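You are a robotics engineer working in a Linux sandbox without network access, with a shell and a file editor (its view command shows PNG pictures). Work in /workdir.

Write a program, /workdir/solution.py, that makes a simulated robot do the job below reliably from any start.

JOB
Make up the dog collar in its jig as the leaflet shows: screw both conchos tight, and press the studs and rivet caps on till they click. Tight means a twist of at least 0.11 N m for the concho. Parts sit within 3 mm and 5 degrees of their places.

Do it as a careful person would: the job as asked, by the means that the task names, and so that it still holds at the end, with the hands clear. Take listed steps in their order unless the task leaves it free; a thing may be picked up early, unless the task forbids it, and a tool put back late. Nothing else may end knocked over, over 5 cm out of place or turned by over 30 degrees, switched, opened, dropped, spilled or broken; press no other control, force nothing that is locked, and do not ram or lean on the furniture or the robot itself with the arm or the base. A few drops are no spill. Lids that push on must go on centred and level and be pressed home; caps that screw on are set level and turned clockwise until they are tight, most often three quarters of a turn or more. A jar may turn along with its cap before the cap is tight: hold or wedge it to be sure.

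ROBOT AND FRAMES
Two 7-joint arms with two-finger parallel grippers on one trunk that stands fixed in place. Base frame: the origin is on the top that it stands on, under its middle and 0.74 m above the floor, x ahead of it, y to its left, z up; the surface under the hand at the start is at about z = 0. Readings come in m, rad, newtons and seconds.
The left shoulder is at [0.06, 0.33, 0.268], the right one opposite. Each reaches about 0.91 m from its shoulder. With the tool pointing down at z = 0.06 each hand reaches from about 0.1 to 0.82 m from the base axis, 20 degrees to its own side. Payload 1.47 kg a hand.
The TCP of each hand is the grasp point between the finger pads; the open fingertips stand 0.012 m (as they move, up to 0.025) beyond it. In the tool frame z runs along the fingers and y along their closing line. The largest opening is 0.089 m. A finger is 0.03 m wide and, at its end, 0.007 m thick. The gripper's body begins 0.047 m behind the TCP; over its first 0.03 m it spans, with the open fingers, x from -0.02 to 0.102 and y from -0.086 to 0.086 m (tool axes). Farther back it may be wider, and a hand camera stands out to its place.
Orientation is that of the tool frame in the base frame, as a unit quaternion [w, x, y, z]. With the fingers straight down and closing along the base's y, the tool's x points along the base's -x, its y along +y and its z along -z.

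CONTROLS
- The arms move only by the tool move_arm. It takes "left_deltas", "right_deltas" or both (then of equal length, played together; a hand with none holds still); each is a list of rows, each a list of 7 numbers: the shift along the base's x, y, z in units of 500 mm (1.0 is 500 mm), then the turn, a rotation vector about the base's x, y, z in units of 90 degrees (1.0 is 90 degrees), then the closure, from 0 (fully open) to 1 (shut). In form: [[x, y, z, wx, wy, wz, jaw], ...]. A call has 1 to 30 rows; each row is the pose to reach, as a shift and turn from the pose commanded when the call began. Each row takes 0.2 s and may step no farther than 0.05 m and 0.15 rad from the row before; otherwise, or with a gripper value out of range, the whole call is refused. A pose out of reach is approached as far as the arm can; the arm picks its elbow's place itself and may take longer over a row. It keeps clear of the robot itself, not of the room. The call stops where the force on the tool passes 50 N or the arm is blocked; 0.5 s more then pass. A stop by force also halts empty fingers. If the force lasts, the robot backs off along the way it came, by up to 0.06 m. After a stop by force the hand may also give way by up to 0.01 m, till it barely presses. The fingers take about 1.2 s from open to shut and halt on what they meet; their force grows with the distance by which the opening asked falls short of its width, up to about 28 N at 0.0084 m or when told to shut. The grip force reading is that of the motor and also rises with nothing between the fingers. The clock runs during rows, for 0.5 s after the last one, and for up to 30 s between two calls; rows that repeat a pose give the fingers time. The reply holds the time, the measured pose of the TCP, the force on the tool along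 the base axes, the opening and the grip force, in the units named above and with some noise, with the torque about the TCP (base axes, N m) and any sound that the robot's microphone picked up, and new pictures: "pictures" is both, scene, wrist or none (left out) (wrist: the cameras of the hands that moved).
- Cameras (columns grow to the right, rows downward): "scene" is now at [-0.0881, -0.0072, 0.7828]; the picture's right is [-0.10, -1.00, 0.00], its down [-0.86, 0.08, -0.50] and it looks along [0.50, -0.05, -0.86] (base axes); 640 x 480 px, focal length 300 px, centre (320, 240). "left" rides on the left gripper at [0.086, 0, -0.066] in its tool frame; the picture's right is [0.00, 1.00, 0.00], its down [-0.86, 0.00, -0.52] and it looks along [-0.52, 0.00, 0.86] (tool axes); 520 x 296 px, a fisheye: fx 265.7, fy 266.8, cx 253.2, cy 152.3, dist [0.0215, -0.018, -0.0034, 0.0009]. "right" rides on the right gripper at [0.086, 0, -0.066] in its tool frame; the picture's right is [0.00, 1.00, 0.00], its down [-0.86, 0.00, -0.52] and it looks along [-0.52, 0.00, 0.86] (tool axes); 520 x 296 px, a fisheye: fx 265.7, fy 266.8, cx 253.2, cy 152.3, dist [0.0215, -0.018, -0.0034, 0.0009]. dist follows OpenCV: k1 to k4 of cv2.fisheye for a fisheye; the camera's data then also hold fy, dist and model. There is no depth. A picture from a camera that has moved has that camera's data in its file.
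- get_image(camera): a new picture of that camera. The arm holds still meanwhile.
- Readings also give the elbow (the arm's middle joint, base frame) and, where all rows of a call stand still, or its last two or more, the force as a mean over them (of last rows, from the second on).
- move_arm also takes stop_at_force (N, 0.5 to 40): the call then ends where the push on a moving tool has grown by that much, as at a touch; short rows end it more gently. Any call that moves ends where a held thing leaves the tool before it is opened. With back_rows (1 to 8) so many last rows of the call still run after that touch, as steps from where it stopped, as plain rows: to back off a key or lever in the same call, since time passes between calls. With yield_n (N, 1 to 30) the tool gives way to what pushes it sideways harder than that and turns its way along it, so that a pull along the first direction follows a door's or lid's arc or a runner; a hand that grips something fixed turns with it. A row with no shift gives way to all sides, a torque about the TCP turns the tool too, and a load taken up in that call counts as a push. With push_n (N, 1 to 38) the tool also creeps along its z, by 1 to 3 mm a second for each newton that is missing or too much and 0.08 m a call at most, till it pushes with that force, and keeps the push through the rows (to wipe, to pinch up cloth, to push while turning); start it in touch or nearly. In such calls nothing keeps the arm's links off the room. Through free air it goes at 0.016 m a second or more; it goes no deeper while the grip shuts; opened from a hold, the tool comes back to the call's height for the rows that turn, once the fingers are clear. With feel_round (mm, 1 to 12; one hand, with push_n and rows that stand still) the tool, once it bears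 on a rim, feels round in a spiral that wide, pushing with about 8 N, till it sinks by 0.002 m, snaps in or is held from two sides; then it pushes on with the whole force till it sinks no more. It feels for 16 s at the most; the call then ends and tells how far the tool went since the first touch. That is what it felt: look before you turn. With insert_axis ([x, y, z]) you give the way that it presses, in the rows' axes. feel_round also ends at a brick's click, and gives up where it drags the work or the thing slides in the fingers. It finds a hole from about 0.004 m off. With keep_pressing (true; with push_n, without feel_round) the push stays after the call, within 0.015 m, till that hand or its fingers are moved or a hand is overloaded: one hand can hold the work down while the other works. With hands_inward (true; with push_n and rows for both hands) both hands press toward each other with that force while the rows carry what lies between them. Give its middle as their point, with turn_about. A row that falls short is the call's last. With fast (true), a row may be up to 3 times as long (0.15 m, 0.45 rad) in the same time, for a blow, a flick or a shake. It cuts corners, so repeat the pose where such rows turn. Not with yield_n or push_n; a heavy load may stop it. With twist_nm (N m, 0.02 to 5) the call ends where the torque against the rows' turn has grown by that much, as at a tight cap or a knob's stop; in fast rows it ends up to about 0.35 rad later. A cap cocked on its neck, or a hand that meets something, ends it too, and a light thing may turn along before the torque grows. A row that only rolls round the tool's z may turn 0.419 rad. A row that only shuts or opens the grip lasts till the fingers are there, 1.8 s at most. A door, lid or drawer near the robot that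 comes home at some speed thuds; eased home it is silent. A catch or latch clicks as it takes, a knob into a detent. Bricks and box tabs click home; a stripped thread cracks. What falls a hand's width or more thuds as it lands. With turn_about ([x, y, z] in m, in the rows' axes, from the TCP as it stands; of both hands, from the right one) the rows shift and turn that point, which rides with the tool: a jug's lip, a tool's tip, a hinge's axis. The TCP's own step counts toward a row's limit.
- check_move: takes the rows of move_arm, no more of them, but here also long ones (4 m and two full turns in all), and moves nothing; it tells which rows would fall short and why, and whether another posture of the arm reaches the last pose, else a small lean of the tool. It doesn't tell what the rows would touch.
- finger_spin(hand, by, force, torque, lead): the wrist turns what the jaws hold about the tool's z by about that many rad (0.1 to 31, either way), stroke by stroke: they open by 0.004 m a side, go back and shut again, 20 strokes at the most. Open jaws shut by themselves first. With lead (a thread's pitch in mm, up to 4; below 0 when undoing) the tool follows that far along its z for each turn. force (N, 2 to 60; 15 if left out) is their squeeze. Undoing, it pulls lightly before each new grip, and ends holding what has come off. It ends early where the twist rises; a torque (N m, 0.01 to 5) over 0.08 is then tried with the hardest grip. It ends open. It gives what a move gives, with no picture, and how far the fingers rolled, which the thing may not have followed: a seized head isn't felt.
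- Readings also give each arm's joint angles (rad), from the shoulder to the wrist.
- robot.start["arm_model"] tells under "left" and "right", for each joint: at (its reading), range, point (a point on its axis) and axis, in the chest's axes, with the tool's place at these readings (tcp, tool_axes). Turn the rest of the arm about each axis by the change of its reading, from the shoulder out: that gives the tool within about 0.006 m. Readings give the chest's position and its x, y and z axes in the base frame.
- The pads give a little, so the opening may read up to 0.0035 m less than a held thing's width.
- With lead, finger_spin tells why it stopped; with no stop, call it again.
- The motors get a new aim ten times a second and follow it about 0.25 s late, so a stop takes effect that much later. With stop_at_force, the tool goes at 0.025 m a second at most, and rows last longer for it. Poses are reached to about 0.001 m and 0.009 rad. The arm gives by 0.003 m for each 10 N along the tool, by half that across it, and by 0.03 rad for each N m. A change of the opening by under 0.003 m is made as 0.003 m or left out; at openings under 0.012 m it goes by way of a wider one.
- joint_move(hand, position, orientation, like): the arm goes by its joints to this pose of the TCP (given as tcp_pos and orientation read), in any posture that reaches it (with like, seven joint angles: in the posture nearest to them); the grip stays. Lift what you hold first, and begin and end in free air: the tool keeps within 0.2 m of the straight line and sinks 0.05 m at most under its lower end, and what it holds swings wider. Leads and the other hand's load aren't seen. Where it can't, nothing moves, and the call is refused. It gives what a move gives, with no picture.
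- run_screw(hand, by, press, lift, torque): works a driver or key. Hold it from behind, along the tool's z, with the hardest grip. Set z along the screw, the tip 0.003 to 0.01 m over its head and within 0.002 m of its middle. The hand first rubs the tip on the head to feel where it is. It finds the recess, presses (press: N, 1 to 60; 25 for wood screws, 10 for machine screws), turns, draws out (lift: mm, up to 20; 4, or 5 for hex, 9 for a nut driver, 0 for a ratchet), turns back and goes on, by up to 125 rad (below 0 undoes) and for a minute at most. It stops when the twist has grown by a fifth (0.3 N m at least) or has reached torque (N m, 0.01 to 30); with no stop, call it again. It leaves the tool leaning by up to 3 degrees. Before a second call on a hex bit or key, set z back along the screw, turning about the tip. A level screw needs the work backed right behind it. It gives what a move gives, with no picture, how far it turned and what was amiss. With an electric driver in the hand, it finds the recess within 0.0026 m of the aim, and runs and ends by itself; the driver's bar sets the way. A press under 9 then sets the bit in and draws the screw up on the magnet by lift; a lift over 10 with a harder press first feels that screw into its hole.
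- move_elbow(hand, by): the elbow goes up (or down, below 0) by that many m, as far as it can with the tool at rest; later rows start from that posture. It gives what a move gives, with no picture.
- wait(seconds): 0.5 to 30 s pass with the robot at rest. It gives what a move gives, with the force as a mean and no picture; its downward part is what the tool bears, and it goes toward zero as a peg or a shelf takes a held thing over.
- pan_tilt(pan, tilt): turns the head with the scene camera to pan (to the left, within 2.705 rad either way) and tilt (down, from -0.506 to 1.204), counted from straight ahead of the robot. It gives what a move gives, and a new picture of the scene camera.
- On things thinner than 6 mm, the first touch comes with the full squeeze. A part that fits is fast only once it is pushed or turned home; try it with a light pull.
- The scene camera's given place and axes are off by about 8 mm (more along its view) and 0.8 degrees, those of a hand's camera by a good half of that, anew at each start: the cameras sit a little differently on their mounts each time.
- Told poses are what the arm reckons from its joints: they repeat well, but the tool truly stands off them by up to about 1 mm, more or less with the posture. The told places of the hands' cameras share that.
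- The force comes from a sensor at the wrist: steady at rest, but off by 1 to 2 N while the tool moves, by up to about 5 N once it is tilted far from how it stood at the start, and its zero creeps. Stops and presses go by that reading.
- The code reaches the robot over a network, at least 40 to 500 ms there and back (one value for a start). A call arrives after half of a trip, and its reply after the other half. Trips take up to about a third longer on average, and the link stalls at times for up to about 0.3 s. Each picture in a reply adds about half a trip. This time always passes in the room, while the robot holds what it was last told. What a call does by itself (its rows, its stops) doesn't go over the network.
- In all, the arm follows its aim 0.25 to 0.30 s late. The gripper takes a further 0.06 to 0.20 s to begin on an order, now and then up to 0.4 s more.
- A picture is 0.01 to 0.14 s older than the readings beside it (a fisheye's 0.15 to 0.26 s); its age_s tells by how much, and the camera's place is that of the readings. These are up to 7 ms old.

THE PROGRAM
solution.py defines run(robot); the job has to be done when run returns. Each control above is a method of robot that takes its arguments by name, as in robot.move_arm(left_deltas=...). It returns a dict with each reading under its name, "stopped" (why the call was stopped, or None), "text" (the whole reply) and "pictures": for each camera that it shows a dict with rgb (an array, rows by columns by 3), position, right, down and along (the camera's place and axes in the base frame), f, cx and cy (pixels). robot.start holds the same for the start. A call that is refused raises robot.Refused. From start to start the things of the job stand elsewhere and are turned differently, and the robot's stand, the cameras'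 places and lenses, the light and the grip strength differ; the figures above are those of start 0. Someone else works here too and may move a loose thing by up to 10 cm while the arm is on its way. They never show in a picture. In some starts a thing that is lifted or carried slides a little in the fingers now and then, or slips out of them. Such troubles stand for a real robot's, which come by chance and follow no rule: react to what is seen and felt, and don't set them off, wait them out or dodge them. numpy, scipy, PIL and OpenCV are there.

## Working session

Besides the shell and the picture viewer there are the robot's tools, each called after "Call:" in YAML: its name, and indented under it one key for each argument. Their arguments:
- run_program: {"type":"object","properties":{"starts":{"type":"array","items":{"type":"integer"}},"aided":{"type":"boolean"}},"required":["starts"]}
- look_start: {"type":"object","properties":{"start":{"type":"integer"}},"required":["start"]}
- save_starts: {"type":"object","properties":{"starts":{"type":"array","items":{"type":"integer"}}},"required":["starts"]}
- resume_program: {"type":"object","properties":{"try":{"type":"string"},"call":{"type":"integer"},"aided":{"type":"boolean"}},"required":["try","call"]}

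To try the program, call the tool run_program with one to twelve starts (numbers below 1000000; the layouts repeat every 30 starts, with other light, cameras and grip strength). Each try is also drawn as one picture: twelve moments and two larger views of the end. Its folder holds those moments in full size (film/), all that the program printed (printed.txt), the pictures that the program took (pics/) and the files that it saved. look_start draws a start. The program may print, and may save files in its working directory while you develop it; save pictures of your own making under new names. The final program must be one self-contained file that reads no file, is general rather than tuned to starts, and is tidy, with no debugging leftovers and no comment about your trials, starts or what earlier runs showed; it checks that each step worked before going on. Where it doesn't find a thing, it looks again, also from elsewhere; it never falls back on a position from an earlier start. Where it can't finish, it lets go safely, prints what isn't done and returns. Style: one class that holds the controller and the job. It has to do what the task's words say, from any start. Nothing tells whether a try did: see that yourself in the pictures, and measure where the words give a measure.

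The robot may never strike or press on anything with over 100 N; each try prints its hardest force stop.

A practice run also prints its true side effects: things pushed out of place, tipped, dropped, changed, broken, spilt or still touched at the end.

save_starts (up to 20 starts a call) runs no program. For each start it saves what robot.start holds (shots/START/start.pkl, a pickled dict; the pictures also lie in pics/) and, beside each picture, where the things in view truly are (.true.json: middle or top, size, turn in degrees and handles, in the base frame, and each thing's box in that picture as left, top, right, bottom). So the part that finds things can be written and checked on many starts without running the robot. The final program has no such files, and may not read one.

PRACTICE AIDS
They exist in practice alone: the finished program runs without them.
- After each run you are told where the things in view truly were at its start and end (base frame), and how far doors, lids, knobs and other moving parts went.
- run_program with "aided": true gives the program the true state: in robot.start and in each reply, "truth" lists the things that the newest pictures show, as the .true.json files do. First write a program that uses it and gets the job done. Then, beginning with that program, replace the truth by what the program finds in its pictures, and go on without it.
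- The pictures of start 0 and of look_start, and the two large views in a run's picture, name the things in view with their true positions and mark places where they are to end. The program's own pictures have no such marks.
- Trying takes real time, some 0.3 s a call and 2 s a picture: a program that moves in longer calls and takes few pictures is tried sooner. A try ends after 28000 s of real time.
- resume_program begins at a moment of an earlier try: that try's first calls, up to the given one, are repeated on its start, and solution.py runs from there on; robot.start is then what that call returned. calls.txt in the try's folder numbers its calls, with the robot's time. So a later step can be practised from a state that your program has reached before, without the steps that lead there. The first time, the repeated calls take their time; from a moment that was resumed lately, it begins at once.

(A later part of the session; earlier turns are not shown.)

```bash
cd /workdir; sed -n 1,450p dev/core_b.py
```

```text
class CollarMaker:
    """Works with one hand at a time; a step that goes wrong raises RuntimeError and is tried afresh."""

    def __init__(self, robot):
        self.robot = robot
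        self.faults = (RuntimeError, robot.Refused)
        self.state = robot.start
        self.arms = robot.start['arm_model']
        self.chest = np.array(robot.start['chest position']) * 1000
        self.hand, self.aim, self.opening = None, None, FULL_OPENING
        self.mounts = {hand: np.zeros(6) for hand in HANDS}
        self.board = self.leaflet = self.grip = None
        self.strap = make_flat('strap', 0)
        self.flats = [self.strap, make_flat('plate', 0)]
        self.flats += [make_flat('rosette' if letter == 'B' else 'tab', y) for y, letter, _ in POSTS if letter in 'BC']
        self.posts = [SimpleNamespace(name=f'{FASTENERS[letter][0]} on post {number}', kind=FASTENERS[letter][0],
                                      seat=STRAP_TOP + FASTENERS[letter][1], place=(COLLAR[0], COLLAR[1] + y, tip),
                                      letter=letter, covered=False, done=False)
                      for number, (y, letter, tip) in enumerate(POSTS, 1)]
        self.parts, self.spools, self.troubles = [], [], []
        self.clicked, self.setbacks = False, 0
        self.random = np.random.default_rng(0)

    # Readings and kinematics

    def pose(self):
        w, x, y, z = self.state[self.hand + '_orientation']
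        return np.array(self.state[self.hand + '_tcp_pos']) * 1000, Rotation.from_quat([x, y, z, w]).as_matrix()

    def joints(self, hand):
        return np.array(self.state[hand + '_joint angles'])

    def width(self):
        return self.state[self.hand + '_width'] * 1000

    def force(self):
        return np.array(self.state[self.hand + '_wrist_force'])

    def give(self):
        """How far the TCP yields to each newton, as a matrix."""
        tcp, _, points, hinges = self.kinematics(self.hand, self.joints(self.hand)[None])
        levers = np.cross(hinges[0], tcp - points[0])
        return levers.T @ levers / JOINT_STIFFNESS

    def shoulder(self, hand):
        return self.chest + np.array(self.arms[hand]['point'][0]) * 1000

    def kinematics(self, hand, postures):
        """TCP, tool axes, and each joint's point and axis for a stack of postures."""
        arm = self.arms[hand]
        turn = np.tile(np.eye(3), (len(postures), 1, 1))
        shift = np.tile(self.chest, (len(postures), 1))
        points, axes = [], []
        for point, axis, angle in zip(np.array(arm['point']) * 1000, np.array(arm['axis']), (postures - arm['at']).T):
            points.append(turn @ point + shift)
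            axes.append(turn @ axis)
            turn = turn @ rotation(np.outer(angle, axis))
            shift = points[-1] - turn @ point
        tcp = turn @ (np.array(arm['tcp']) * 1000) + shift
        return tcp, turn @ np.array(arm['tool_axes']).T, np.stack(points, 1), np.stack(axes, 1)

    def solve(self, hand, positions, axes, seeds):
        """Postures for a stack of poses, the elbow as upright as the joint limits allow; NaN if none."""
        low, high = (np.array(self.arms[hand]['range']) + np.outer(JOINT_MARGINS, [1, -1])).T
        postures = np.array(seeds, float)
        for step in range(30):
            tcp, tool, points, hinges = self.kinematics(hand, postures)
            error = np.c_[(positions - tcp) / 300, Rotation.from_matrix(axes @ tool.swapaxes(1, 2)).as_rotvec()]
            jacobian = np.concatenate([np.cross(hinges, tcp[:, None] - points) / 300, hinges], 2)
            beyond = np.clip(postures, low, high) - postures
            pull, stiffness = beyond.copy(), (beyond != 0) + 1e-4
            if step < 24:
                pull[:, 2] -= 2e-3 * postures[:, 2]
                stiffness[:, 2] += 2e-3
            change = np.linalg.solve(jacobian @ jacobian.swapaxes(1, 2) + stiffness[:, None] * np.eye(7),
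                                     jacobian @ error[..., None] + pull[..., None])[..., 0]
            postures += change * np.minimum(1, 0.4 / (np.abs(change).max(1, keepdims=True) + 1e-9))
        postures[(np.abs(error).max(1) > 5e-3) | (np.abs(beyond).max(1) > 0.01)] = np.nan
        return postures

    def postures(self, hand, positions, axes):
        """The handiest posture for each pose, from which the hand can also rise, and how awkward it is."""
        positions, axes = np.asarray(positions, float), np.asarray(axes, float)
        reach = positions - 240 * axes[:, :, 2] - self.shoulder(hand)
        bearing = np.arctan2(reach[:, 1], reach[:, 0]) * self.arms[hand]['axis'][0][2]
        best, cost = np.full((len(positions), 7), np.nan), np.full(len(positions), np.inf)
        prisms = self.obstacles()
        for swing, wrist in ((0, 0), (0, 1.3), (0, -1.3), (0.8, 0), (-0.8, 0), (1.6, 1.6), (-1.6, -1.6)):
            todo = np.flatnonzero(cost > 0.6)
            if not len(todo):
                break
            seeds = np.tile([0.0, 0.1, swing, 2.3, wrist, 0.7 + abs(wrist) / 2, 0.0], (len(todo), 1))
            seeds[:, 0] = bearing[todo] - swing
            _, tool, _, hinges = self.kinematics(hand, seeds)
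            seeds[:, 6] = np.arctan2(np.sum(np.cross(tool[:, :, 1], axes[todo, :, 1]) * hinges[:, 6], 1),
                                     np.sum(tool[:, :, 1] * axes[todo, :, 1], 1))
            found = self.solve(hand, positions[todo], axes[todo], seeds)
            awkward = (2 * np.abs(found[:, 2]) + 0.3 * np.abs(found[:, 4]) + 2 * np.maximum(1.2 - found[:, 3], 0)
                       + 8 * np.maximum(0.2 - found[:, 5], 0) + 4 * np.maximum(np.abs(found[:, 6]) - 2.7, 0))
            better = awkward < cost[todo]
            if better.any():
                risen = self.solve(hand, positions[todo[better]] + 50 * UP, axes[todo[better]], found[better])
                better[better] = (self.forearm_gap(hand, found[better], prisms) > 8) & np.isfinite(risen[:, 0])
            best[todo[better]], cost[todo[better]] = found[better], awkward[better]
        return best, cost

    def forearm_gap(self, hand, postures, prisms):
        """Room between the forearm and the prisms, the head's column or the other arm's shoulder."""
        tcp, _, points, _ = self.kinematics(hand, postures)
        forearm = np.linspace(points[:, 5], (points[:, 3] + points[:, 5]) / 2, 5, axis=1)
        links = np.concatenate([forearm, (0.7 * points[:, 5] + 0.3 * tcp)[:, None]], 1)
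        shoulder = self.shoulder(HANDS[hand == HANDS[0]])
        own = np.minimum(apart(links, self.chest) - 120, np.linalg.norm(links - shoulder, axis=-1) - 185)
        return np.minimum(clearance(forearm, np.full(5, 60.0), prisms), own.min(1))

    def choose(self, positions, axes, costs):
        """The hand, the index and the posture of the best of some poses, given their costs for each hand.

        After setbacks, chance has a say, so that what failed is not done the same way again.
        """
        best = (np.inf,)
        for hand in sorted(costs, key=lambda hand: hand != self.hand):
            cost = costs[hand] + self.random.exponential(0.01 + 0.4 * self.setbacks, len(positions))
            cost += 1.5 * (hand != self.hand)
            order = np.argsort(cost)[:480]
            for batch in np.array_split(order, 1 + len(order) // 80):
                batch = batch[cost[batch] < best[0] - 0.3]
                if not len(batch):
                    break
                postures, awkward = self.postures(hand, positions[batch], axes[batch])
                total = cost[batch] + 2 * awkward + 0.3 * np.abs(np.nan_to_num(postures) - self.joints(hand)).max(1)
                if total.min() < best[0]:
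                    best = total.min(), hand, batch[total.argmin()], postures[total.argmin()]
        if not np.isfinite(best[0]):
            raise RuntimeError('no hand can get there')
        return best[1:]

    # What is where

    def fixed_obstacles(self):
        """The table, the robot's own bases, the leaflet, the bench's far ends and the jig."""
        prisms = [[(0, 0, 0, 2000, 2000, 0, 0), (10, 0, 0, 0, 0, 38, 800)],
                  [(*self.shoulder(hand)[:2], 0, 0, 0, 65, 330) for hand in HANDS]]
        if self.board is not None:
            card = [(114 + 159 * share, 0, 0, 120, 222, 0, 265 * (share + 1 / 16)) for share in np.arange(16) / 16]
            jig = FIXTURES + [(x, y, 0, length, width, 0, top) for x, y, length, width, top in BLOCKS + RESTS]
            jig += [(*post.place[:2], 0, 0, 0, 2.5, post.place[2]) for post in self.posts]
            jig += [(*post.place[:2], 0, 0, 0, PROFILES[post.kind][1][1], post.seat - 2 * PROFILES[post.kind][0][0])
                    for post in self.posts if post.covered]
            prisms += [placed_prisms(card, self.leaflet * [1, 1, 1, 1, 0, 0]), placed_prisms(jig, self.board)]
        return np.vstack(prisms)

    def obstacles(self, *left_out, bench=True):
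        left_out = [id(thing) for thing in (*left_out, self.grip and self.grip.thing)]
        prisms = [self.fixed_obstacles()]
        if self.board is not None:
            prisms += [placed_prisms(BENCH_ENDS, self.board)] * bench
            prisms += [placed_prisms(flat.prisms, flat.pose) for flat in self.flats if id(flat) not in left_out]
        return np.vstack(prisms + [footprint(part) for part in self.parts + self.spools if id(part) not in left_out])

    def on_board(self, place):
        """The pose of a place on the board."""
        return np.r_[placed(place, self.board), self.board[3], 0, 0]

    # Moves

    def command(self, control, **arguments):
        self.state = getattr(self.robot, control)(**arguments)
        self.clicked |= 'snap' in self.state['text']
        if self.grip and ('left the tool' in (self.state['stopped'] or '') or self.width() < 4):
            self.aim = self.pose()
            self.let_go()
            raise RuntimeError('the part slipped out of the fingers')
        return not self.state['stopped'] and 'out of reach' not in self.state['text']

    def move(self, position=None, axes=None, opening=None, speed=120.0, hold=0, **options):
        """Go straight to a pose; tells whether the move ran to its end."""
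        start, start_axes = self.aim
        position = start if position is None else np.asarray(position, float)
        axes = start_axes if axes is None else axes
        if opening is not None:
            self.opening = float(np.clip(opening, 0, FULL_OPENING))
        shift = position - start
        turn = Rotation.from_matrix(axes @ start_axes.T).as_rotvec()
        count = int(np.clip(np.ceil(max(np.linalg.norm(shift) / (0.2 * speed), np.linalg.norm(turn) / 0.12)), 1, 24))
        rows = [[*(shift * share / 500), *(turn * share / (np.pi / 2)), 1 - self.opening / FULL_OPENING]
                for share in np.minimum(np.arange(1, count + hold + 1) / count, 1)]
        done = self.command('move_arm', **{self.hand + '_deltas': np.array(rows).tolist()}, **options)
        self.aim = (position, axes) if done else self.pose()
        if 'push_n' in options:
            self.aim = at_height(position, (self.pose()[0] - self.give() @ self.force())[2]), axes
        elif 'as much as was asked' in self.state['text']:
            self.aim = start + unit(shift) * (unit(shift) @ (self.pose()[0] - start)), axes
        return done

    def steer(self, position, axes=None, **options):
        """Move on to a place, allowing for the error with which the last one was reached."""
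        return self.move(position + np.clip(self.aim[0] - self.pose()[0], -1, 1) * [0.7, 0.7, 0], axes, **options)

    def rise(self, height):
        position = self.aim[0]
        if position[2] < height:
            self.move(at_height(position, height))

    def take_over(self, hand):
        self.hand = hand
        self.aim, self.opening = self.pose(), self.width()

    def travel(self, hand, position, axes, like):
        """Go to a pose in free air, in a posture like the given one, by a route that keeps clear of everything."""
        if hand != self.hand:
            if self.hand:
                self.park()
            self.take_over(hand)
        prisms, refusals = self.obstacles(), 0
        posture = self.solve(hand, position[None], axes[None], [like])[0]
        if np.isnan(posture).any():
            raise RuntimeError(f'out of the reach of the {hand} arm')

        def gap(postures):
            tcp, tool, _, _ = self.kinematics(hand, postures)
            gaps = [hand_gap(tcp, tool, self.width(), prisms), self.forearm_gap(hand, postures, prisms)]
            if self.grip:
                gaps.append(clearance(tcp[:, None] + self.grip.load @ tool.swapaxes(1, 2), 3.0, prisms))
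            return np.min(gaps)

        seeds = np.array([self.joints(hand), posture, (self.joints(hand) + posture) / 2])
        margin = min(12.0, gap(seeds[:2]) - 2)
        for height, reach, limit in ((120, 680, 900), (200, 560, 350), (300, 480, 330)):
            places, tools, _, _ = self.kinematics(hand, seeds)
            outward = (places - self.shoulder(hand)) * [1, 1, 0]
            places += unit(outward) * np.clip(apart(outward, 0 * UP), 300, reach)[:, None] - outward
            places[:, 0], places[:, 2] = np.minimum(places[:, 0], limit), np.maximum(places[:, 2], height)
            first, last, middle = zip(places, tools, self.solve(hand, places, tools, seeds))
            for vias in ([], [middle], [last], [first], [first, last], [first, middle, last]):
                route = vias + [(position, axes, posture)]
                corners = np.array([self.joints(hand)] + [stop[2] for stop in route])
                if refusals < 4 and np.isfinite(corners).all() and margin <= gap(np.vstack([
                        np.linspace(a, b, 8 + int(14 * np.abs(b - a).max())) for a, b in zip(corners, corners[1:])])):
                    try:
                        for stop in route:
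                            self.swing(*stop)
                        return
                    except self.robot.Refused:
                        refusals += 1
        raise RuntimeError(f'no clear route for the {hand} arm')

    def swing(self, position, axes, posture):
        x, y, z, w = Rotation.from_matrix(axes).as_quat().tolist()
        done = self.command('joint_move', hand=self.hand, position=(position / 1000).tolist(),
                            orientation=[w, x, y, z], like=posture.tolist())
        self.aim = (position, axes) if done else self.pose()
        if not done:
            raise RuntimeError(f'the {self.hand} arm was stopped on its way')

    def park(self):
        posture = np.array([*PARKED, np.clip(self.joints(self.hand)[6], -2.4, 2.4)])
        position, axes, _, _ = self.kinematics(self.hand, posture[None])
        self.travel(self.hand, position[0], axes[0], posture)
        self.hand = None

    # Looking

    def photograph(self, position=None, opening=None):
        self.move(position, opening=opening, hold=1, pictures='wrist')
        pictures = self.state['pictures']
        if self.hand not in pictures:
            self.command('get_image', camera=self.hand)
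        return hand_view(self.state['pictures'][self.hand], self.pose()[0], self.width(), self.mounts[self.hand])

    def shoot(self, hand, position, heading):
        """A picture from a given place."""
        axes = tool_axes(heading)
        self.travel(hand, position, axes, self.choose(position[None], axes[None], {hand: 0})[2])
        return self.photograph(opening=FULL_OPENING)

    def look_at(self, point, count, views=(), height=68):
        """The given views and so many more of a point, each from a new side."""
        grid = lattice(np.arange(12) * np.pi / 6, [-35, 0, 35], [-50, 0, 50], [0])
        axes = tool_axes(grid[:, 0])
        positions = at_height(point, max(point[2], 12) + height) + (axes @ grid[:, 1:, None])[..., 0]
        sights = unit(positions + axes @ CAMERA_AXES @ CAMERA_OFFSET - point)
        prisms = self.obstacles()
        others = prisms[[beside(point, prism) > 3 for prism in prisms]]
        hidden = np.maximum(9 - clearance(point + sights[:, None] * np.arange(15, 150, 8)[:, None], 1e-3, others), 0)
        base = np.where(hand_gap(positions, axes, FULL_OPENING, prisms) > 10, 0.4 * hidden, np.inf)
        views = list(views)
        for _ in range(count):
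            alike = np.max([sights @ unit(view.origin - point) for view in views] + [np.full(len(base), 0.7)], 0)
            cost = base - 6 * np.arccos(np.minimum(alike, 1))
            hand, best, posture = self.choose(positions, axes, dict.fromkeys(HANDS, cost))
            self.travel(hand, positions[best], axes[best], posture)
            views.append(self.photograph(opening=FULL_OPENING))
        return views

    def overview(self):
        """Park both hands and find the board and the leaflet with the head's camera."""
        for hand in HANDS:
            self.take_over(hand)
            x, y, z = self.aim[0]
            self.move([min(x, 330), y, max(z, 330)], speed=200)
        for hand in HANDS:
            self.take_over(hand)
            self.park()
        rim, strap = rectangle(0, 0, *BOARD_SIZE, BOARD_TOP, 25), self.strap.look.rim[::3] + self.strap.rack
        for pan, tilt in self.random.normal((0, 1.1), (0.2, 0.03), (4, 2)) if self.setbacks else [(0, 1.1)]:
            self.command('pan_tilt', pan=float(pan), tilt=float(min(tilt, 1.2)))
            view = make_view(self.state['pictures']['scene'])
            yaws = np.arange(-0.3, 0.31, 0.04)
            board, plainness = find_rough(
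                lambda poses: cover(view, rim, poses, 'board', 16) + cover(view, strap, poses, 'strap', 14)
                - cover(view, strap, poses, 'board', 14), np.arange(160, 520, 8), np.arange(-280, 280, 8), yaws)
            if plainness > 0.6:
                self.board = board
                self.leaflet, _ = find_rough(lambda poses: cover(view, leaflet_card().rim, poses, 'paper', 14),
                                             board[0] + np.arange(130, 400, 8), board[1] + np.arange(-240, 240, 8),
                                             yaws, pitch=-np.arctan2(265, 159))
                for flat in self.flats:
                    flat.pose = self.on_board(flat.rack)
                return
        raise RuntimeError('the jig is not to be seen')

    def sweep(self, hand, across):
        """Pictures from the middle of the board to beyond its end on a hand's side."""
        side, views = np.sign(self.shoulder(hand)[1]), []
        for number, along in enumerate(range(-10, 440, 110)):
            position = placed([across - 40 * (number % 2), side * along, 150], self.board)
            try:
                views.append(self.shoot(hand, position, self.board[3] - side * np.pi / 2))
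            except self.faults as setback:
                print(f'A view is left out: {setback}.')
        return views

    def survey(self):
        """Calibrate both hands' cameras on the jig, and find everything on and around it."""
        self.overview()
        plate = self.flats[1]
        racked = joined((wood(), 0), (self.strap.look, self.strap.rack), (plate.look, plate.rack))
        seen = []
        for hand in HANDS:
            side = np.sign(self.shoulder(hand)[1])
            position = placed([25, 20 * side, 150], self.board)
            x, y, _ = position - self.shoulder(hand)
            views = [self.shoot(hand, position, np.arctan2(y, x) + side * turn) for turn in (2.4, 0.8, -0.8, -2.4)]
            views += self.sweep(hand, 70)
            for view in views:
                aim_view(view, np.zeros(6))
            self.mounts[hand], board, quality = fit_mount(racked, views[:7], self.board)
            if quality < 0.7:
                raise RuntimeError(f'the {hand} camera does not show the jig as expected')
            self.leaflet[:2] += (board - self.board)[:2]
            self.board = board
            for flat in self.flats:
                flat.pose = self.on_board(flat.rack)
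            seen += [aim_view(view, self.mounts[hand]) for view in views]
        self.leaflet, _ = fit_drawings([leaflet_card()], seen, self.leaflet, [6, 14, 0, 0.015, 0, 0])
        self.spools = self.find_spools(seen)
        self.take_stock(seen, placed([50, 0, 0], self.board), (240, 480))
        return True

    def find_spools(self, views):
        """The spools on the bench, by the rings of their tops."""
        rings = np.vstack([circle(0, 18.5, 16), circle(0, 7, 8)])
        steps, spools = np.arange(-170, 171, 3), []
        for view in views:
            tops = lattice(view.origin[0] + steps, view.origin[1] + steps, [44])
            strength = scan(lambda batch: match(view, rings + batch[:, None, None], 1 / len(rings), None, 1.2)[0], tops)
            for top in tops[peaks(strength.reshape(len(steps), -1), 0.55, 9).ravel()]:
                if beside(top, placed_prisms(FIXTURES, self.board)[0]) > 15 and all(
                        apart(top, spool.centre) > 25 for spool in spools):
                    spool = fit_part('spool', self.showing(views, top, self.fixed_obstacles()), top, 2, np.zeros(1), 1)
                    if spool.quality > 0.75:
                        spools.append(spool)
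        return spools

    @staticmethod
    def showing(views, point, prisms):
        """The nearest views that show a point."""
        views = sorted(views, key=lambda view: np.linalg.norm(view.origin - point))
        return [view for view in views if in_sight(view, point[None], prisms)[0]][:5] or views[:1]

    def take_stock(self, views, middle, reach):
        """Replace what is known of the small parts in a rectangle by what the views show there."""
        self.parts = [part for part in self.parts if (np.abs(part.centre - middle)[:2] > reach).any()]
        prisms = self.obstacles(bench=False)
        xs, ys = (middle[axis] + np.arange(-reach[axis] - 30, reach[axis] + 30, 1.5) for axis in (0, 1))
        plan = lattice(xs, ys, [7]).reshape(len(xs), len(ys), 3)
        board, collar = placed_prisms(FIXTURES[:2], self.board)
        on_strap = beside(plan, placed_prisms(self.strap.prisms, self.strap.pose)[0]) < -2
        plan[..., 2] += np.where(on_strap, self.strap.pose[2], BOARD_TOP * (beside(plan, board) < 0))
        within = (np.abs(plan - middle)[..., :2] <= np.add(reach, 4)).all(-1) & (on_strap | (beside(plan, collar) > 2))
        spots = []
        for view in views:
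            pixels, near = project(view, plan), within & (np.linalg.norm(plan - view.origin, axis=-1) < 330)
            for kinds in (['cap'], ['concho', 'stud']):
                alike = sample(likeness(view, kinds[0]), pixels)
                solid = cv2.morphologyEx(alike, cv2.MORPH_OPEN, np.ones((4, 4)), anchor=(1, 1))
                strength = smooth(solid, 2.8) - smooth(alike, 13)
                found = near & peaks(strength, 0.14, 7)
                if found.any():
                    found[found] = (in_sight(view, plan[found], prisms)
                                    & (clearance(plan[found][:, None] - 5 * UP, 0, prisms) > 3.5))
                    spots += [(*spot, kinds, view) for spot in zip(strength[found], plan[found])]
        tried = []
        for _, point, kinds, view in sorted(spots, key=lambda spot: -spot[0]):
            prisms = self.obstacles(bench=False)
            if all(apart(point, other) > 6 for other in tried) and in_sight(view, point[None], prisms)[0]:
                tried.append(point)
                showing, floors = self.showing(views, point, prisms), grounds(point, self.obstacles(*self.parts))
                fits = [fit_part(kind, showing, point, 4, floors) for kind in kinds]
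                fits += [fit_part(fit.kind, showing, fit.centre, 2, floors)
                         for fit in fits if fit.quality > 0.12 and apart(fit.centre, point) > 5.5]
                part = max(fits, key=lambda fit: fit.quality * np.sqrt(max(fit.score, 0)))
                if part.quality > 0.17 and all(beside(part.centre, footprint(other)) > 3 for other in self.parts):
                    self.parts.append(part)

    def examine(self, part):
        """Look closely at a part, wherever it is now, until its pose is plain."""
        place, views = part.centre, []
        for count in (3, 1, 1):
            views = self.look_at(place, count, views)
            self.take_stock(views, place, (45, 45))
            found = [other for other in self.parts if other.kind == part.kind and apart(other.centre, place) < 45]
            if not found:
                self.take_stock(self.look_at(place, 3, height=150), place, (140, 140))
                raise RuntimeError(f'the {part.kind} is not where it was expected')
            part = min(found, key=lambda other: apart(other.centre, place))
            if part.doubt < 0.85 and part.quality > 0.3 and apart(part.centre, place) < 25:
                break
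            place = part.centre
        return part

    def register(self, views):
        """Find the board anew in views taken near the collar."""
        if self.strap.done:
            models = [joined((wood(), 0), (drawing('bright', self.strap.look.rim, 1.7), self.strap.seat))]
        else:
            models = [wood(), drawing('red', rectangle(COLLAR[0], -25, 19, 250, 16.5, 10), 4)]
        for spread in (1, 5):
            board, quality = fit_drawings(models, views, self.board, np.array([1.5, 1.5, 0.6, 0.005, 0, 0]) * spread)
            if quality > 0.5:
                self.board = board * [1, 1, 0, 1, 0, 0]
                for flat in self.flats:
                    if flat.done:
                        flat.pose = self.on_board(flat.seat)
                return
        raise RuntimeError('the jig is not where it was')
```

```bash
cd /workdir; sed -n 451,880p dev/core_b.py
```

```text
    def find_flat(self, flat):
        """Look at a flat part from two sides, and search around if it is not where it was."""
        for _ in range(2):
            views = self.look_at(flat.pose[:3], 2)
            turn = 0.015 if flat is self.strap else 0 if flat.name == 'rosette' else 0.06
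            pose, quality = fit_drawings([flat.look], views, flat.pose, [2.5, 2.5, 2.5, turn, turn / 2, 0.04])
            if quality > 0.7:
                flat.pose = pose
                return views
            views = self.look_at(flat.pose[:3], 2, height=150)
            others = [other.pose for other in self.flats if other is not flat]
            steps = np.arange(-130, 131, 4)
            yaws = flat.pose[3] + ([0] if turn == 0 else np.arange(-12, 12) * turn * 4.4)
            flat.pose, _ = find_rough(
                lambda poses: sum(cover(view, flat.look.rim[::3], poses, flat.name, 6) for view in views)
                * (apart(poses[:, None], np.array(others)).min(1) > 12),
                flat.pose[0] + steps, flat.pose[1] + steps, yaws, z=20)
            flat.pose, _ = fit_drawings([flat.look], views, flat.pose, [4, 4, 6, turn, turn, 0.1])
        raise RuntimeError(f'the {flat.name} is not to be seen')

    # Holding

    def close_on(self, position, axes, width):
        """Come down round a thing and shut the fingers on it."""
        self.move(position + 13 * UP, axes, hold=2)
        self.steer(position, axes, speed=15, hold=1, stop_at_force=7)
        if self.pose()[0][2] > position[2] + 2.5:
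            raise RuntimeError('the fingers met something on their way down')
        self.move(opening=0)
        if not -4 < self.width() - width < 3:
            self.move(opening=width + 8, hold=2)
            raise RuntimeError('the fingers did not close on the part as planned')

    def let_go(self):
        """Open the fingers a little; what they held is taken to lie below them."""
        grip, self.grip = self.grip, None
        position, axes = self.pose()
        centre = position + axes @ grip.centre
        floor = grounds(centre, self.fixed_obstacles())[-1]
        if hasattr(grip.thing, 'kind'):
            grip.thing.centre, grip.thing.axis = at_height(centre, floor + 8), axes @ grip.axis
        else:
            turned = Rotation.from_matrix(axes @ grip.frame).as_euler('ZXY')
            grip.thing.pose = np.r_[centre[:2], min(centre[2] - 2.5, floor + 10), turned[0], 0, 0]
        self.move(opening=grip.width + grip.margin, hold=3)

    def feel_onto(self, position, axes, above, entered):
        """Lower what is held over its post, trying round about until the TCP gets below a height."""
        for x, y in SEARCH:
            target = position + axes @ [x, y, 0]
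            if not self.steer(at_height(target, above), axes, speed=25, stop_at_force=6):
                raise RuntimeError('something is in the way over the post')
            self.steer(target, axes, speed=5, stop_at_force=4.5)
            if self.pose()[0][2] < entered:
                return True
            self.move(at_height(self.aim[0], above))
        return False

    # Flat parts

    def plan_flat(self, flat):
        """The hand, grip and turn with which a flat part is best taken to its seat."""
        grid = lattice(np.arange(len(flat.grips)), [2.5, 1.2, -0.3], [9, 5], flat.turns)
        (heading, width, along), (_, sink, margin, turn) = flat.grips[grid[:, 0].astype(int)].T, grid.T
        local = np.c_[0 * along, along, fingertip(width) - flat.thickness - sink]
        positions, axes = placed(local, flat.pose), frame(flat.pose) @ tool_axes(heading)
        seats = self.on_board(flat.seat) + np.outer(turn, np.eye(6)[3])
        seat_axes = frame(seats) @ tool_axes(heading)
        targets = seats[:, :3] + (frame(seats) @ local[..., None])[..., 0] + np.outer(sink + 1, UP)
        prisms = self.obstacles(flat)
        gap = np.min([hand_gap(positions, axes, width + margin, prisms), hand_gap(positions, axes, width, prisms),
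                      hand_gap(targets, seat_axes, width + 7, prisms)], 0)
        swivel = np.abs(np.angle(np.exp(1j * (seats[:, 3] - flat.pose[3]))))
        cost = (2 * (2.5 - sink) + 0.4 * (9 - margin) + 2 * np.maximum(4 - gap, 0) + swivel
                + 0.04 * np.abs(along - flat.grips[0, 2]))
        cost[gap < 1] = np.inf
        hand, best, posture = self.choose(positions, axes, {
            hand: cost + 2 * self.postures(hand, targets, seat_axes)[1] for hand in HANDS})
        tool = tool_axes(heading[best])
        grip = SimpleNamespace(thing=flat, width=width[best], margin=margin[best], lift=max(sink[best], 0) + 1,
                               turn=turn[best], centre=-local[best] @ tool, frame=tool.T)
        grip.load = grip.centre + (flat.look.rim[:, 0] - flat.thickness * UP) @ tool
        return hand, posture, grip

    def take_flat(self, flat):
        hand, posture, grip = self.plan_flat(flat)

        def tool_pose():
            axes = frame(flat.pose) @ grip.frame.T
            return flat.pose[:3] - axes @ grip.centre, axes

        position, axes = tool_pose()
        self.travel(hand, position + 45 * UP, axes, posture)
        view = self.photograph(opening=FULL_OPENING)
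        turn = 0 if flat.name == 'rosette' else 0.015
        pose, quality = fit_drawings([flat.look], [view], flat.pose, [1.5, 1.5, 0, turn, 0, 0])
        if quality < 0.6:
            raise RuntimeError(f'the {flat.name} has been moved')
        flat.pose = pose
        position, axes = tool_pose()
        self.move(position + 35 * UP, axes, grip.width + grip.margin, hold=4)
        self.close_on(position, axes, grip.width)
        grip.centre = (flat.pose[:3] - self.pose()[0]) @ axes * [1, 0, 1]
        grip.source, self.grip = self.pose(), grip
        self.move(position + 8 * UP, speed=30)
        self.move(position + 32 * UP)

    def seat_flat(self, flat):
        """Carry the held flat part over its posts and let it down."""
        grip, hand = self.grip, self.hand

        def tool_pose():
            seat = self.on_board(flat.seat) + grip.turn * np.eye(6)[3]
            axes = frame(seat) @ grip.frame.T
            return seat[:3] - axes @ grip.centre, axes

        rise = max(tip for _, _, tip in POSTS) - (flat.seat[2] - flat.thickness)
        position, axes = tool_pose()
        hover = position + (rise + 16) * UP + frame(self.board) @ [45 * (flat is self.strap), 0, 0]
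        self.travel(hand, hover, axes, self.choose(hover[None], axes[None], {hand: 0})[2])
        for _ in range(3):
            view = self.photograph(hover)
            guess = np.r_[view.tcp + view.tool @ grip.centre,
                          Rotation.from_matrix(view.tool @ grip.frame).as_euler('ZXY')]
            spread = {'strap': [1.2, 1.2, 0.4, 0.008, 0.015, 0], 'rosette': [1.2, 1.2, 0, 0, 0, 0]}
            pose, quality = fit_drawings([flat.look], [view], guess, spread.get(flat.name, [1.2, 1.2, 0, 0.02, 0, 0]))
            if quality > 0.5:
                grip.centre, grip.frame = (pose[:3] - view.tcp) @ view.tool, view.tool.T @ frame(pose)
            blank(view, placed(flat.look.rim[:, 0], pose))
            self.register([view])
            position, axes = tool_pose()
            axes = axes @ view.tool.T @ self.aim[1]
            self.move(at_height(position, hover[2]), axes)
            if self.feel_onto(position + grip.lift * UP, axes, position[2] + rise + 2, position[2] + grip.lift + 1.5):
                self.let_go()
                self.rise(position[2] + 50)
                return
        raise RuntimeError(f'the {flat.name} does not go over the posts')

    def is_seated(self, flat):
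        seat = self.on_board(flat.seat)
        ends = placed(flat.look.rim[:, 0], flat.pose)
        turn = np.abs(np.angle(np.exp(1j * (flat.pose[3] - seat[3] - np.array(flat.turns))))).min()
        return (apart(flat.pose, seat) < 2.5 and flat.pose[2] < seat[2] + 2 and ends[:, 2].max() < seat[2] + 4
                and (flat.name == 'rosette' or turn < (0.012 if flat is self.strap else 0.08)))

    def lay(self, flat):
        """One go at laying a flat part; tells whether it is seated."""
        if self.setbacks:
            self.find_flat(flat)
        if not self.is_seated(flat):
            self.take_flat(flat)
            self.seat_flat(flat)
            self.register(self.find_flat(flat))
            if not self.is_seated(flat):
                raise RuntimeError(f'the {flat.name} is not seated')
        flat.done = True
        return True

    # Turned parts

    def post_poses(self, post, centre, width):
        """Poses of the TCP that hold an upright part, with this middle in the tool frame, home on a post."""
        headings = self.board[3] + np.arange(24) * np.pi / 12
        axes = tool_axes(headings)
        middle = placed(at_height(post.place, post.seat - PROFILES[post.kind][0][0] + 1), self.board)
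        positions = middle - axes @ centre
        gap = hand_gap(positions, axes, width + 8, self.obstacles())
        return positions, axes, np.where(gap > 1.5, np.maximum(4.5 - gap, 0) + 2 * np.abs(np.cos(headings)), np.inf)

    def plan_part(self, part, post):
        """The best grip on a turned part: one that takes it to the post, or else one that sets it upright."""
        tilt, yaw = np.degrees(np.arccos(part.axis[2])), np.arctan2(part.axis[1], part.axis[0])
        upright = tilt < 14
        axis = UP if upright else part.axis
        headings = np.arange(0, 360, 15) if upright or tilt > 172 else [0, 180, 15, -15, 165, 195, 30, -30, 90, -90]
        leans = [0] if upright else [-20, -15, -10, -5, 0, 5, 10, 20, 30]
        heading, lean, offset, depth, margin = lattice(
            yaw + np.radians(headings), np.radians(leans), [-12, -9, -4, 0, 4, 9, 12], [3, 4.5, 6, 9], [9, 5]).T
        axes = tool_axes(heading, lean)
        closing = axes[:, :, 1]
        skew = np.abs(closing @ axis)
        by_ends = skew > 0.7
        (bottom, _), (_, radius), (shoulder, _) = np.array(PROFILES[part.kind])[:3, :2]
        near, far = extent(part.kind, axis, closing), extent(part.kind, axis, -closing)
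        width = np.where(by_ends, near + far, 2 * radius)
        band = np.where(by_ends, 0, (bottom + shoulder) / 2)
        point = part.centre + np.outer(band, axis) + closing * (by_ends * (near - far) / 2)[:, None]
        floor = part.centre[2] - extent(part.kind, axis, -UP)
        depth = np.minimum(depth, (point[:, 2] - floor - 1 - 15 * np.abs(np.sin(lean)) - offset * np.sin(lean))
                           / np.cos(lean))
        pad = np.c_[offset, 0 * offset, fingertip(width) - depth]
        positions = point - (axes @ pad[..., None])[..., 0]
        held = np.where(by_ends[:, None], axis @ axes, unit(axis @ axes * [1, 0, 1]))
        centres = pad - held * band[:, None]
        line = pad[:, None] + held[:, None] * np.linspace(-0.5, 0.5, 7)[:, None] * (shoulder - bottom)
        inset = np.minimum(15 - np.abs(line[..., 0]), fingertip(width)[:, None] - line[..., 2])
        hold = np.clip(inset / 4, 0, 1).mean(1)
        opening = np.where(by_ends, width, 2 * np.maximum(near - band * (closing @ axis), far + band * (closing @ axis)))
        opening = opening + margin
        prisms = self.obstacles(part)
        gap = np.minimum(hand_gap(positions, axes, opening, prisms), hand_gap(positions, axes, width, prisms))
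        cost = (8 * (1 - hold) + 3 * np.maximum(4.5 - gap, 0) + 0.4 * (9 - margin) + 2 * np.abs(lean)
                + np.where(by_ends, 6 + 12 * abs(axis[2]), 14 * skew) + 0.05 * np.abs(offset))
        cost[(gap < 1.2) | (hold < 0.25)] = np.inf
        staged = 8 + landing(part.kind, centres[:, None], held[:, None], width[:, None], LEANS)[1].min(1)
        targets, target_axes, hindrance = self.post_poses(post, [0, 0, fingertip(2 * radius) + bottom + 1], 2 * radius)
        delivery = {hand: np.min(hindrance + 2 * self.postures(hand, targets, target_axes)[1]) for hand in HANDS}
        staged += min(*delivery.values(), 20)
        direct = {hand: upright & (np.abs(offset) < 10) & (delivery[hand] < staged) for hand in HANDS}
        costs = {hand: cost + np.where(direct[hand], delivery[hand], staged) for hand in HANDS}
        hand, best, posture = self.choose(positions, axes, costs)
        grip = SimpleNamespace(thing=part, width=width[best], margin=margin[best], opening=opening[best],
                               centre=centres[best], axis=held[best], load=centres[[best]], direct=direct[hand][best],
                               offset=positions[best] - part.centre, axes=axes[best])
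        return hand, posture, grip

    def take_part(self, part, post):
        hand, posture, grip = self.plan_part(part, post)
        self.travel(hand, part.centre + grip.offset + 45 * UP, grip.axes, posture)
        view = self.photograph(opening=FULL_OPENING)
        pose = np.r_[part.centre, part.axis]
        pose = climb(lambda poses: part_match(part.kind, [view], poses, 0.5)[0] - 2 * apart(poses, pose) ** 2,
                     pose, [0.7, 0.7, 0, 0, 0, 0], 6, 50)
        if part_match(part.kind, [view], pose[None], 0.5)[1][0] < 0.25:
            raise RuntimeError(f'the {part.kind} has been moved')
        position = pose[:3] + grip.offset
        self.move(position + 35 * UP, opening=grip.opening, hold=5)
        self.close_on(position, grip.axes, grip.width)
        grip.centre = grip.centre + (position - self.pose()[0]) @ grip.axes * [1, 0, 1]
        self.grip = grip
        self.move(position + 40 * UP, speed=80)

    def set_down(self):
        """Put the held turned part on a free spot of the board, as nearly upright as it gets."""
        grip, prisms = self.grip, self.obstacles()
        spots = placed(lattice(np.arange(-25, 96, 12), np.arange(-200, 201, 16), [BOARD_TOP]), self.board)
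        room = clearance(spots[:, None], 0, prisms[prisms[:, 6] > spots[0, 2] + 2])
        roomy = np.argsort(0.01 * apart(spots, self.aim[0]) - np.minimum(room, 32) + 0.02 * np.abs(spots[:, 1]))[:40]
        heights, badness = landing(grip.thing.kind, grip.centre, grip.axis, grip.width, LEANS)
        spot, lean, heading = lattice(roomy, np.argsort(badness)[:6], np.arange(24) * np.pi / 12).T
        spot, lean = spot.astype(int), lean.astype(int)
        axes = tool_axes(heading, LEANS[lean])
        positions = (spots[spot] - axes @ grip.centre) * [1, 1, 0] + np.outer(spots[spot, 2] + heights[lean], UP)
        gap = hand_gap(positions, axes, grip.width + 12, prisms[np.abs(prisms[:, 6] - spots[0, 2]) > 1])
        cost = (badness[lean] + 0.25 * np.maximum(32 - room[spot], 0) + 0.5 * np.maximum(10 - gap, 0)
                + 0.003 * apart(positions, self.aim[0]))
        cost[(gap < 4) | (room[spot] < 16)] = np.inf
        hand, best, posture = self.choose(positions, axes, {self.hand: cost})
        self.travel(hand, positions[best] + 35 * UP, axes[best], posture)
        self.move(positions[best] + 7 * UP, hold=1)
        error = np.clip(self.aim[0] - self.pose()[0], -1, 1)
        self.move(positions[best] + error, speed=10, hold=1, stop_at_force=8)
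        grip.margin = 12
        self.let_go()
        self.move(positions[best] + 45 * UP, speed=80)

    def put_on(self, post):
        """Carry the held upright part to its post and slip it on."""
        grip, kind = self.grip, post.kind
        positions, axes, cost = self.post_poses(post, grip.centre, grip.width)
        hand, best, posture = self.choose(positions, axes, {self.hand: cost})
        axes, half = axes[best], -PROFILES[kind][0][0]
        hover = positions[best] + 26 * UP
        self.travel(hand, hover, axes, posture)
        for _ in range(2):
            view = self.photograph(hover)
            self.register([view])

            def poses(changes):
                return np.c_[view.tcp + (grip.centre + changes * [1, 0, 0]) @ view.tool.T,
                             -tilted(changes[:, 1], 0) @ view.tool.T]

            change = climb(lambda changes: part_match(kind, [view], poses(changes), 0.5)[0]
                           - 2 * changes[:, 0] ** 2 - 100 * changes[:, 1] ** 2, np.zeros(3), [1, 0.05, 0], 6, 50)
            grip.centre = grip.centre + change * [1, 0, 0]
            tip = placed(post.place, self.board)
            touch = tip + half * UP - axes @ grip.centre
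            depth = tip[2] - post.seat - 0.5
            if self.feel_onto(touch - depth * UP, axes, touch[2] + 2, touch[2] - 1.7):
                post.axis = self.pose()[0] + axes @ grip.centre
                post.covered = True
                self.parts = [part for part in self.parts if part is not grip.thing]
                self.let_go()
                return
        raise RuntimeError(f'the {kind} does not go onto its post')

    def press(self, post):
        """Press a stud or cap down with a shut fingertip until it clicks.

        The arm yields sideways under an upright load and would tilt the part, so each step allows for that.
        """
        top = at_height(post.axis, post.seat - 2 * PROFILES[post.kind][0][0] + fingertip(0))
        self.move(top + 16 * UP)
        top += 3.5 * self.aim[1][:, 1]
        self.move(top + 9 * UP, opening=0, hold=6)
        idle = self.force()
        post.covered = not self.steer(top - 3 * UP, speed=10, stop_at_force=4)
        if post.covered:
            self.move(self.aim[0] - self.give() @ (6 * UP) * [1, 1, 0], speed=5, hold=2, push_n=6)
            for push in (11, 16, 21, 26, 31, 36, 36):
                if not self.clicked:
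                    self.move(self.aim[0] + self.give() @ (self.force() - idle - push * UP), speed=8, hold=2)
            self.move(self.aim[0] + self.give() @ (self.force() - idle) + UP, speed=30)
        self.move(at_height(self.aim[0], top[2] + 30))
        return self.clicked

    def screw(self, post):
        """Turn a concho down until it takes the twist asked for."""
        middle = at_height(post.axis, post.seat + 4.5 + fingertip(25))
        self.move(middle + 3 * UP)
        self.steer(middle, speed=20, hold=1)
        self.move(opening=0)
        post.covered, tight = abs(self.width() - 25) < 3, False
        for _ in range(4 * post.covered):
            self.command('finger_spin', hand=self.hand, by=30, force=20, torque=TIGHT, lead=0.5)
            self.take_over(self.hand)
            tight = 'torque asked for' in self.state['text']
            if tight:
                break
            self.steer(at_height(middle, max(self.aim[0][2], middle[2] - 1)), speed=20, hold=1)
        self.move(opening=max(self.width(), 34), hold=2)
        self.move(self.aim[0] + 40 * UP)
        return tight

    def return_to(self, post):
        """Bring the open fingers back over a part that stands on its post."""
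        self.register(self.look_at(placed(post.place, self.board), 2))
        post.axis = placed(post.place, self.board)
        positions, axes, cost = self.post_poses(post, [0, 0, fingertip(25)], 25)
        hand, best, posture = self.choose(positions + 30 * UP, axes, dict.fromkeys(HANDS, cost))
        self.travel(hand, positions[best] + 30 * UP, axes[best], posture)
        self.move(opening=34, hold=4)

    def next_part(self, kind):
        """The part of a kind that promises the least trouble; searches the bench anew if none is known."""
        for across in (None, 30, 130):
            if across is not None:
                views = [view for hand in HANDS for view in self.sweep(hand, across)]
                self.take_stock(views, placed([50, 0, 0], self.board), (280, 480))
            parts = [part for part in self.parts if part.kind == kind]
            if parts:
                return min(parts, key=lambda part: 150 * sum(apart(part.centre, place) < 12 for place in self.troubles)
                           + 200 * (part.axis[2] < 0.9) + 300 * (part.quality < 0.25) + apart(part.centre, self.aim[0]))
        raise RuntimeError(f'no {kind} is to be seen')

    def fasten(self, post):
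        """One go at a post's stud, cap or concho; tells whether it is fast."""
        if post.covered:
            self.return_to(post)
        else:
            part = self.next_part(post.kind)
            self.troubles.append(part.centre)
            self.take_part(self.examine(part), post)
            self.troubles.pop()
            if not self.grip.direct:
                self.set_down()
                return False
            self.clicked = False
            self.put_on(post)
        post.done = self.screw(post) if post.kind == 'concho' else self.press(post)
        if not post.covered:
            self.take_stock(self.look_at(post.axis, 3, height=110), post.axis, (90, 90))
        if not post.done:
            raise RuntimeError(f'the {post.name} is not fast')
        return True

    # The job

    def recover(self):
        """Put down whatever is held and lift the hand clear."""
        if self.grip and hasattr(self.grip.thing, 'kind'):
            self.rise(90)
            self.set_down()
        elif self.grip:
            position, axes = self.grip.source
            self.rise(position[2] + 32)
            self.travel(self.hand, position + 32 * UP, axes, self.joints(self.hand))
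            self.move(position + 8 * UP)
            self.move(position, speed=8, stop_at_force=5)
            self.let_go()
        if self.hand:
            self.rise(85)

    def persist(self, step, *things, goes=6):
        """Repeat a step until it reports success."""
        self.setbacks = 0
        for _ in range(goes):
            if self.state['time'] > TIME_ALLOWED:
                break
            try:
                if self.grip:
                    self.recover()
                if step(*things):
                    return True
            except self.faults as setback:
                print(f'Setback: {setback}.')
                self.setbacks += 1
                try:
                    self.recover()
                except self.faults as further:
                    print(f'Setback: {further}.')
        return False

    def work(self):
        """The steps in the leaflet's order; a step whose footing is missing is left out."""
        if not (self.persist(self.survey, goes=3) and self.persist(self.lay, self.strap)):
            return
        for post in sorted(self.posts, key=lambda post: post.letter):
            under = [flat for flat in self.flats[1:] if post.letter != 'D' and apart(flat.seat, post.place) < 30]
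            if all(flat.done or self.persist(self.lay, flat) for flat in under):
                self.persist(self.fasten, post, goes=14)

    def run(self):
        self.work()
        try:
            if self.grip:
                self.move(at_height(self.aim[0], 30), speed=25, stop_at_force=5)
                self.let_go()
            if self.hand:
                self.rise(100)
                self.park()
        except self.faults as setback:
            print(f'Setback: {setback}.')
        missing = [thing.name for thing in self.flats + self.posts if not thing.done]
        print('Not done: ' + ', '.join(missing) + '.' if missing else 'The collar is made up.')


def run(robot):
    CollarMaker(robot).run()
```

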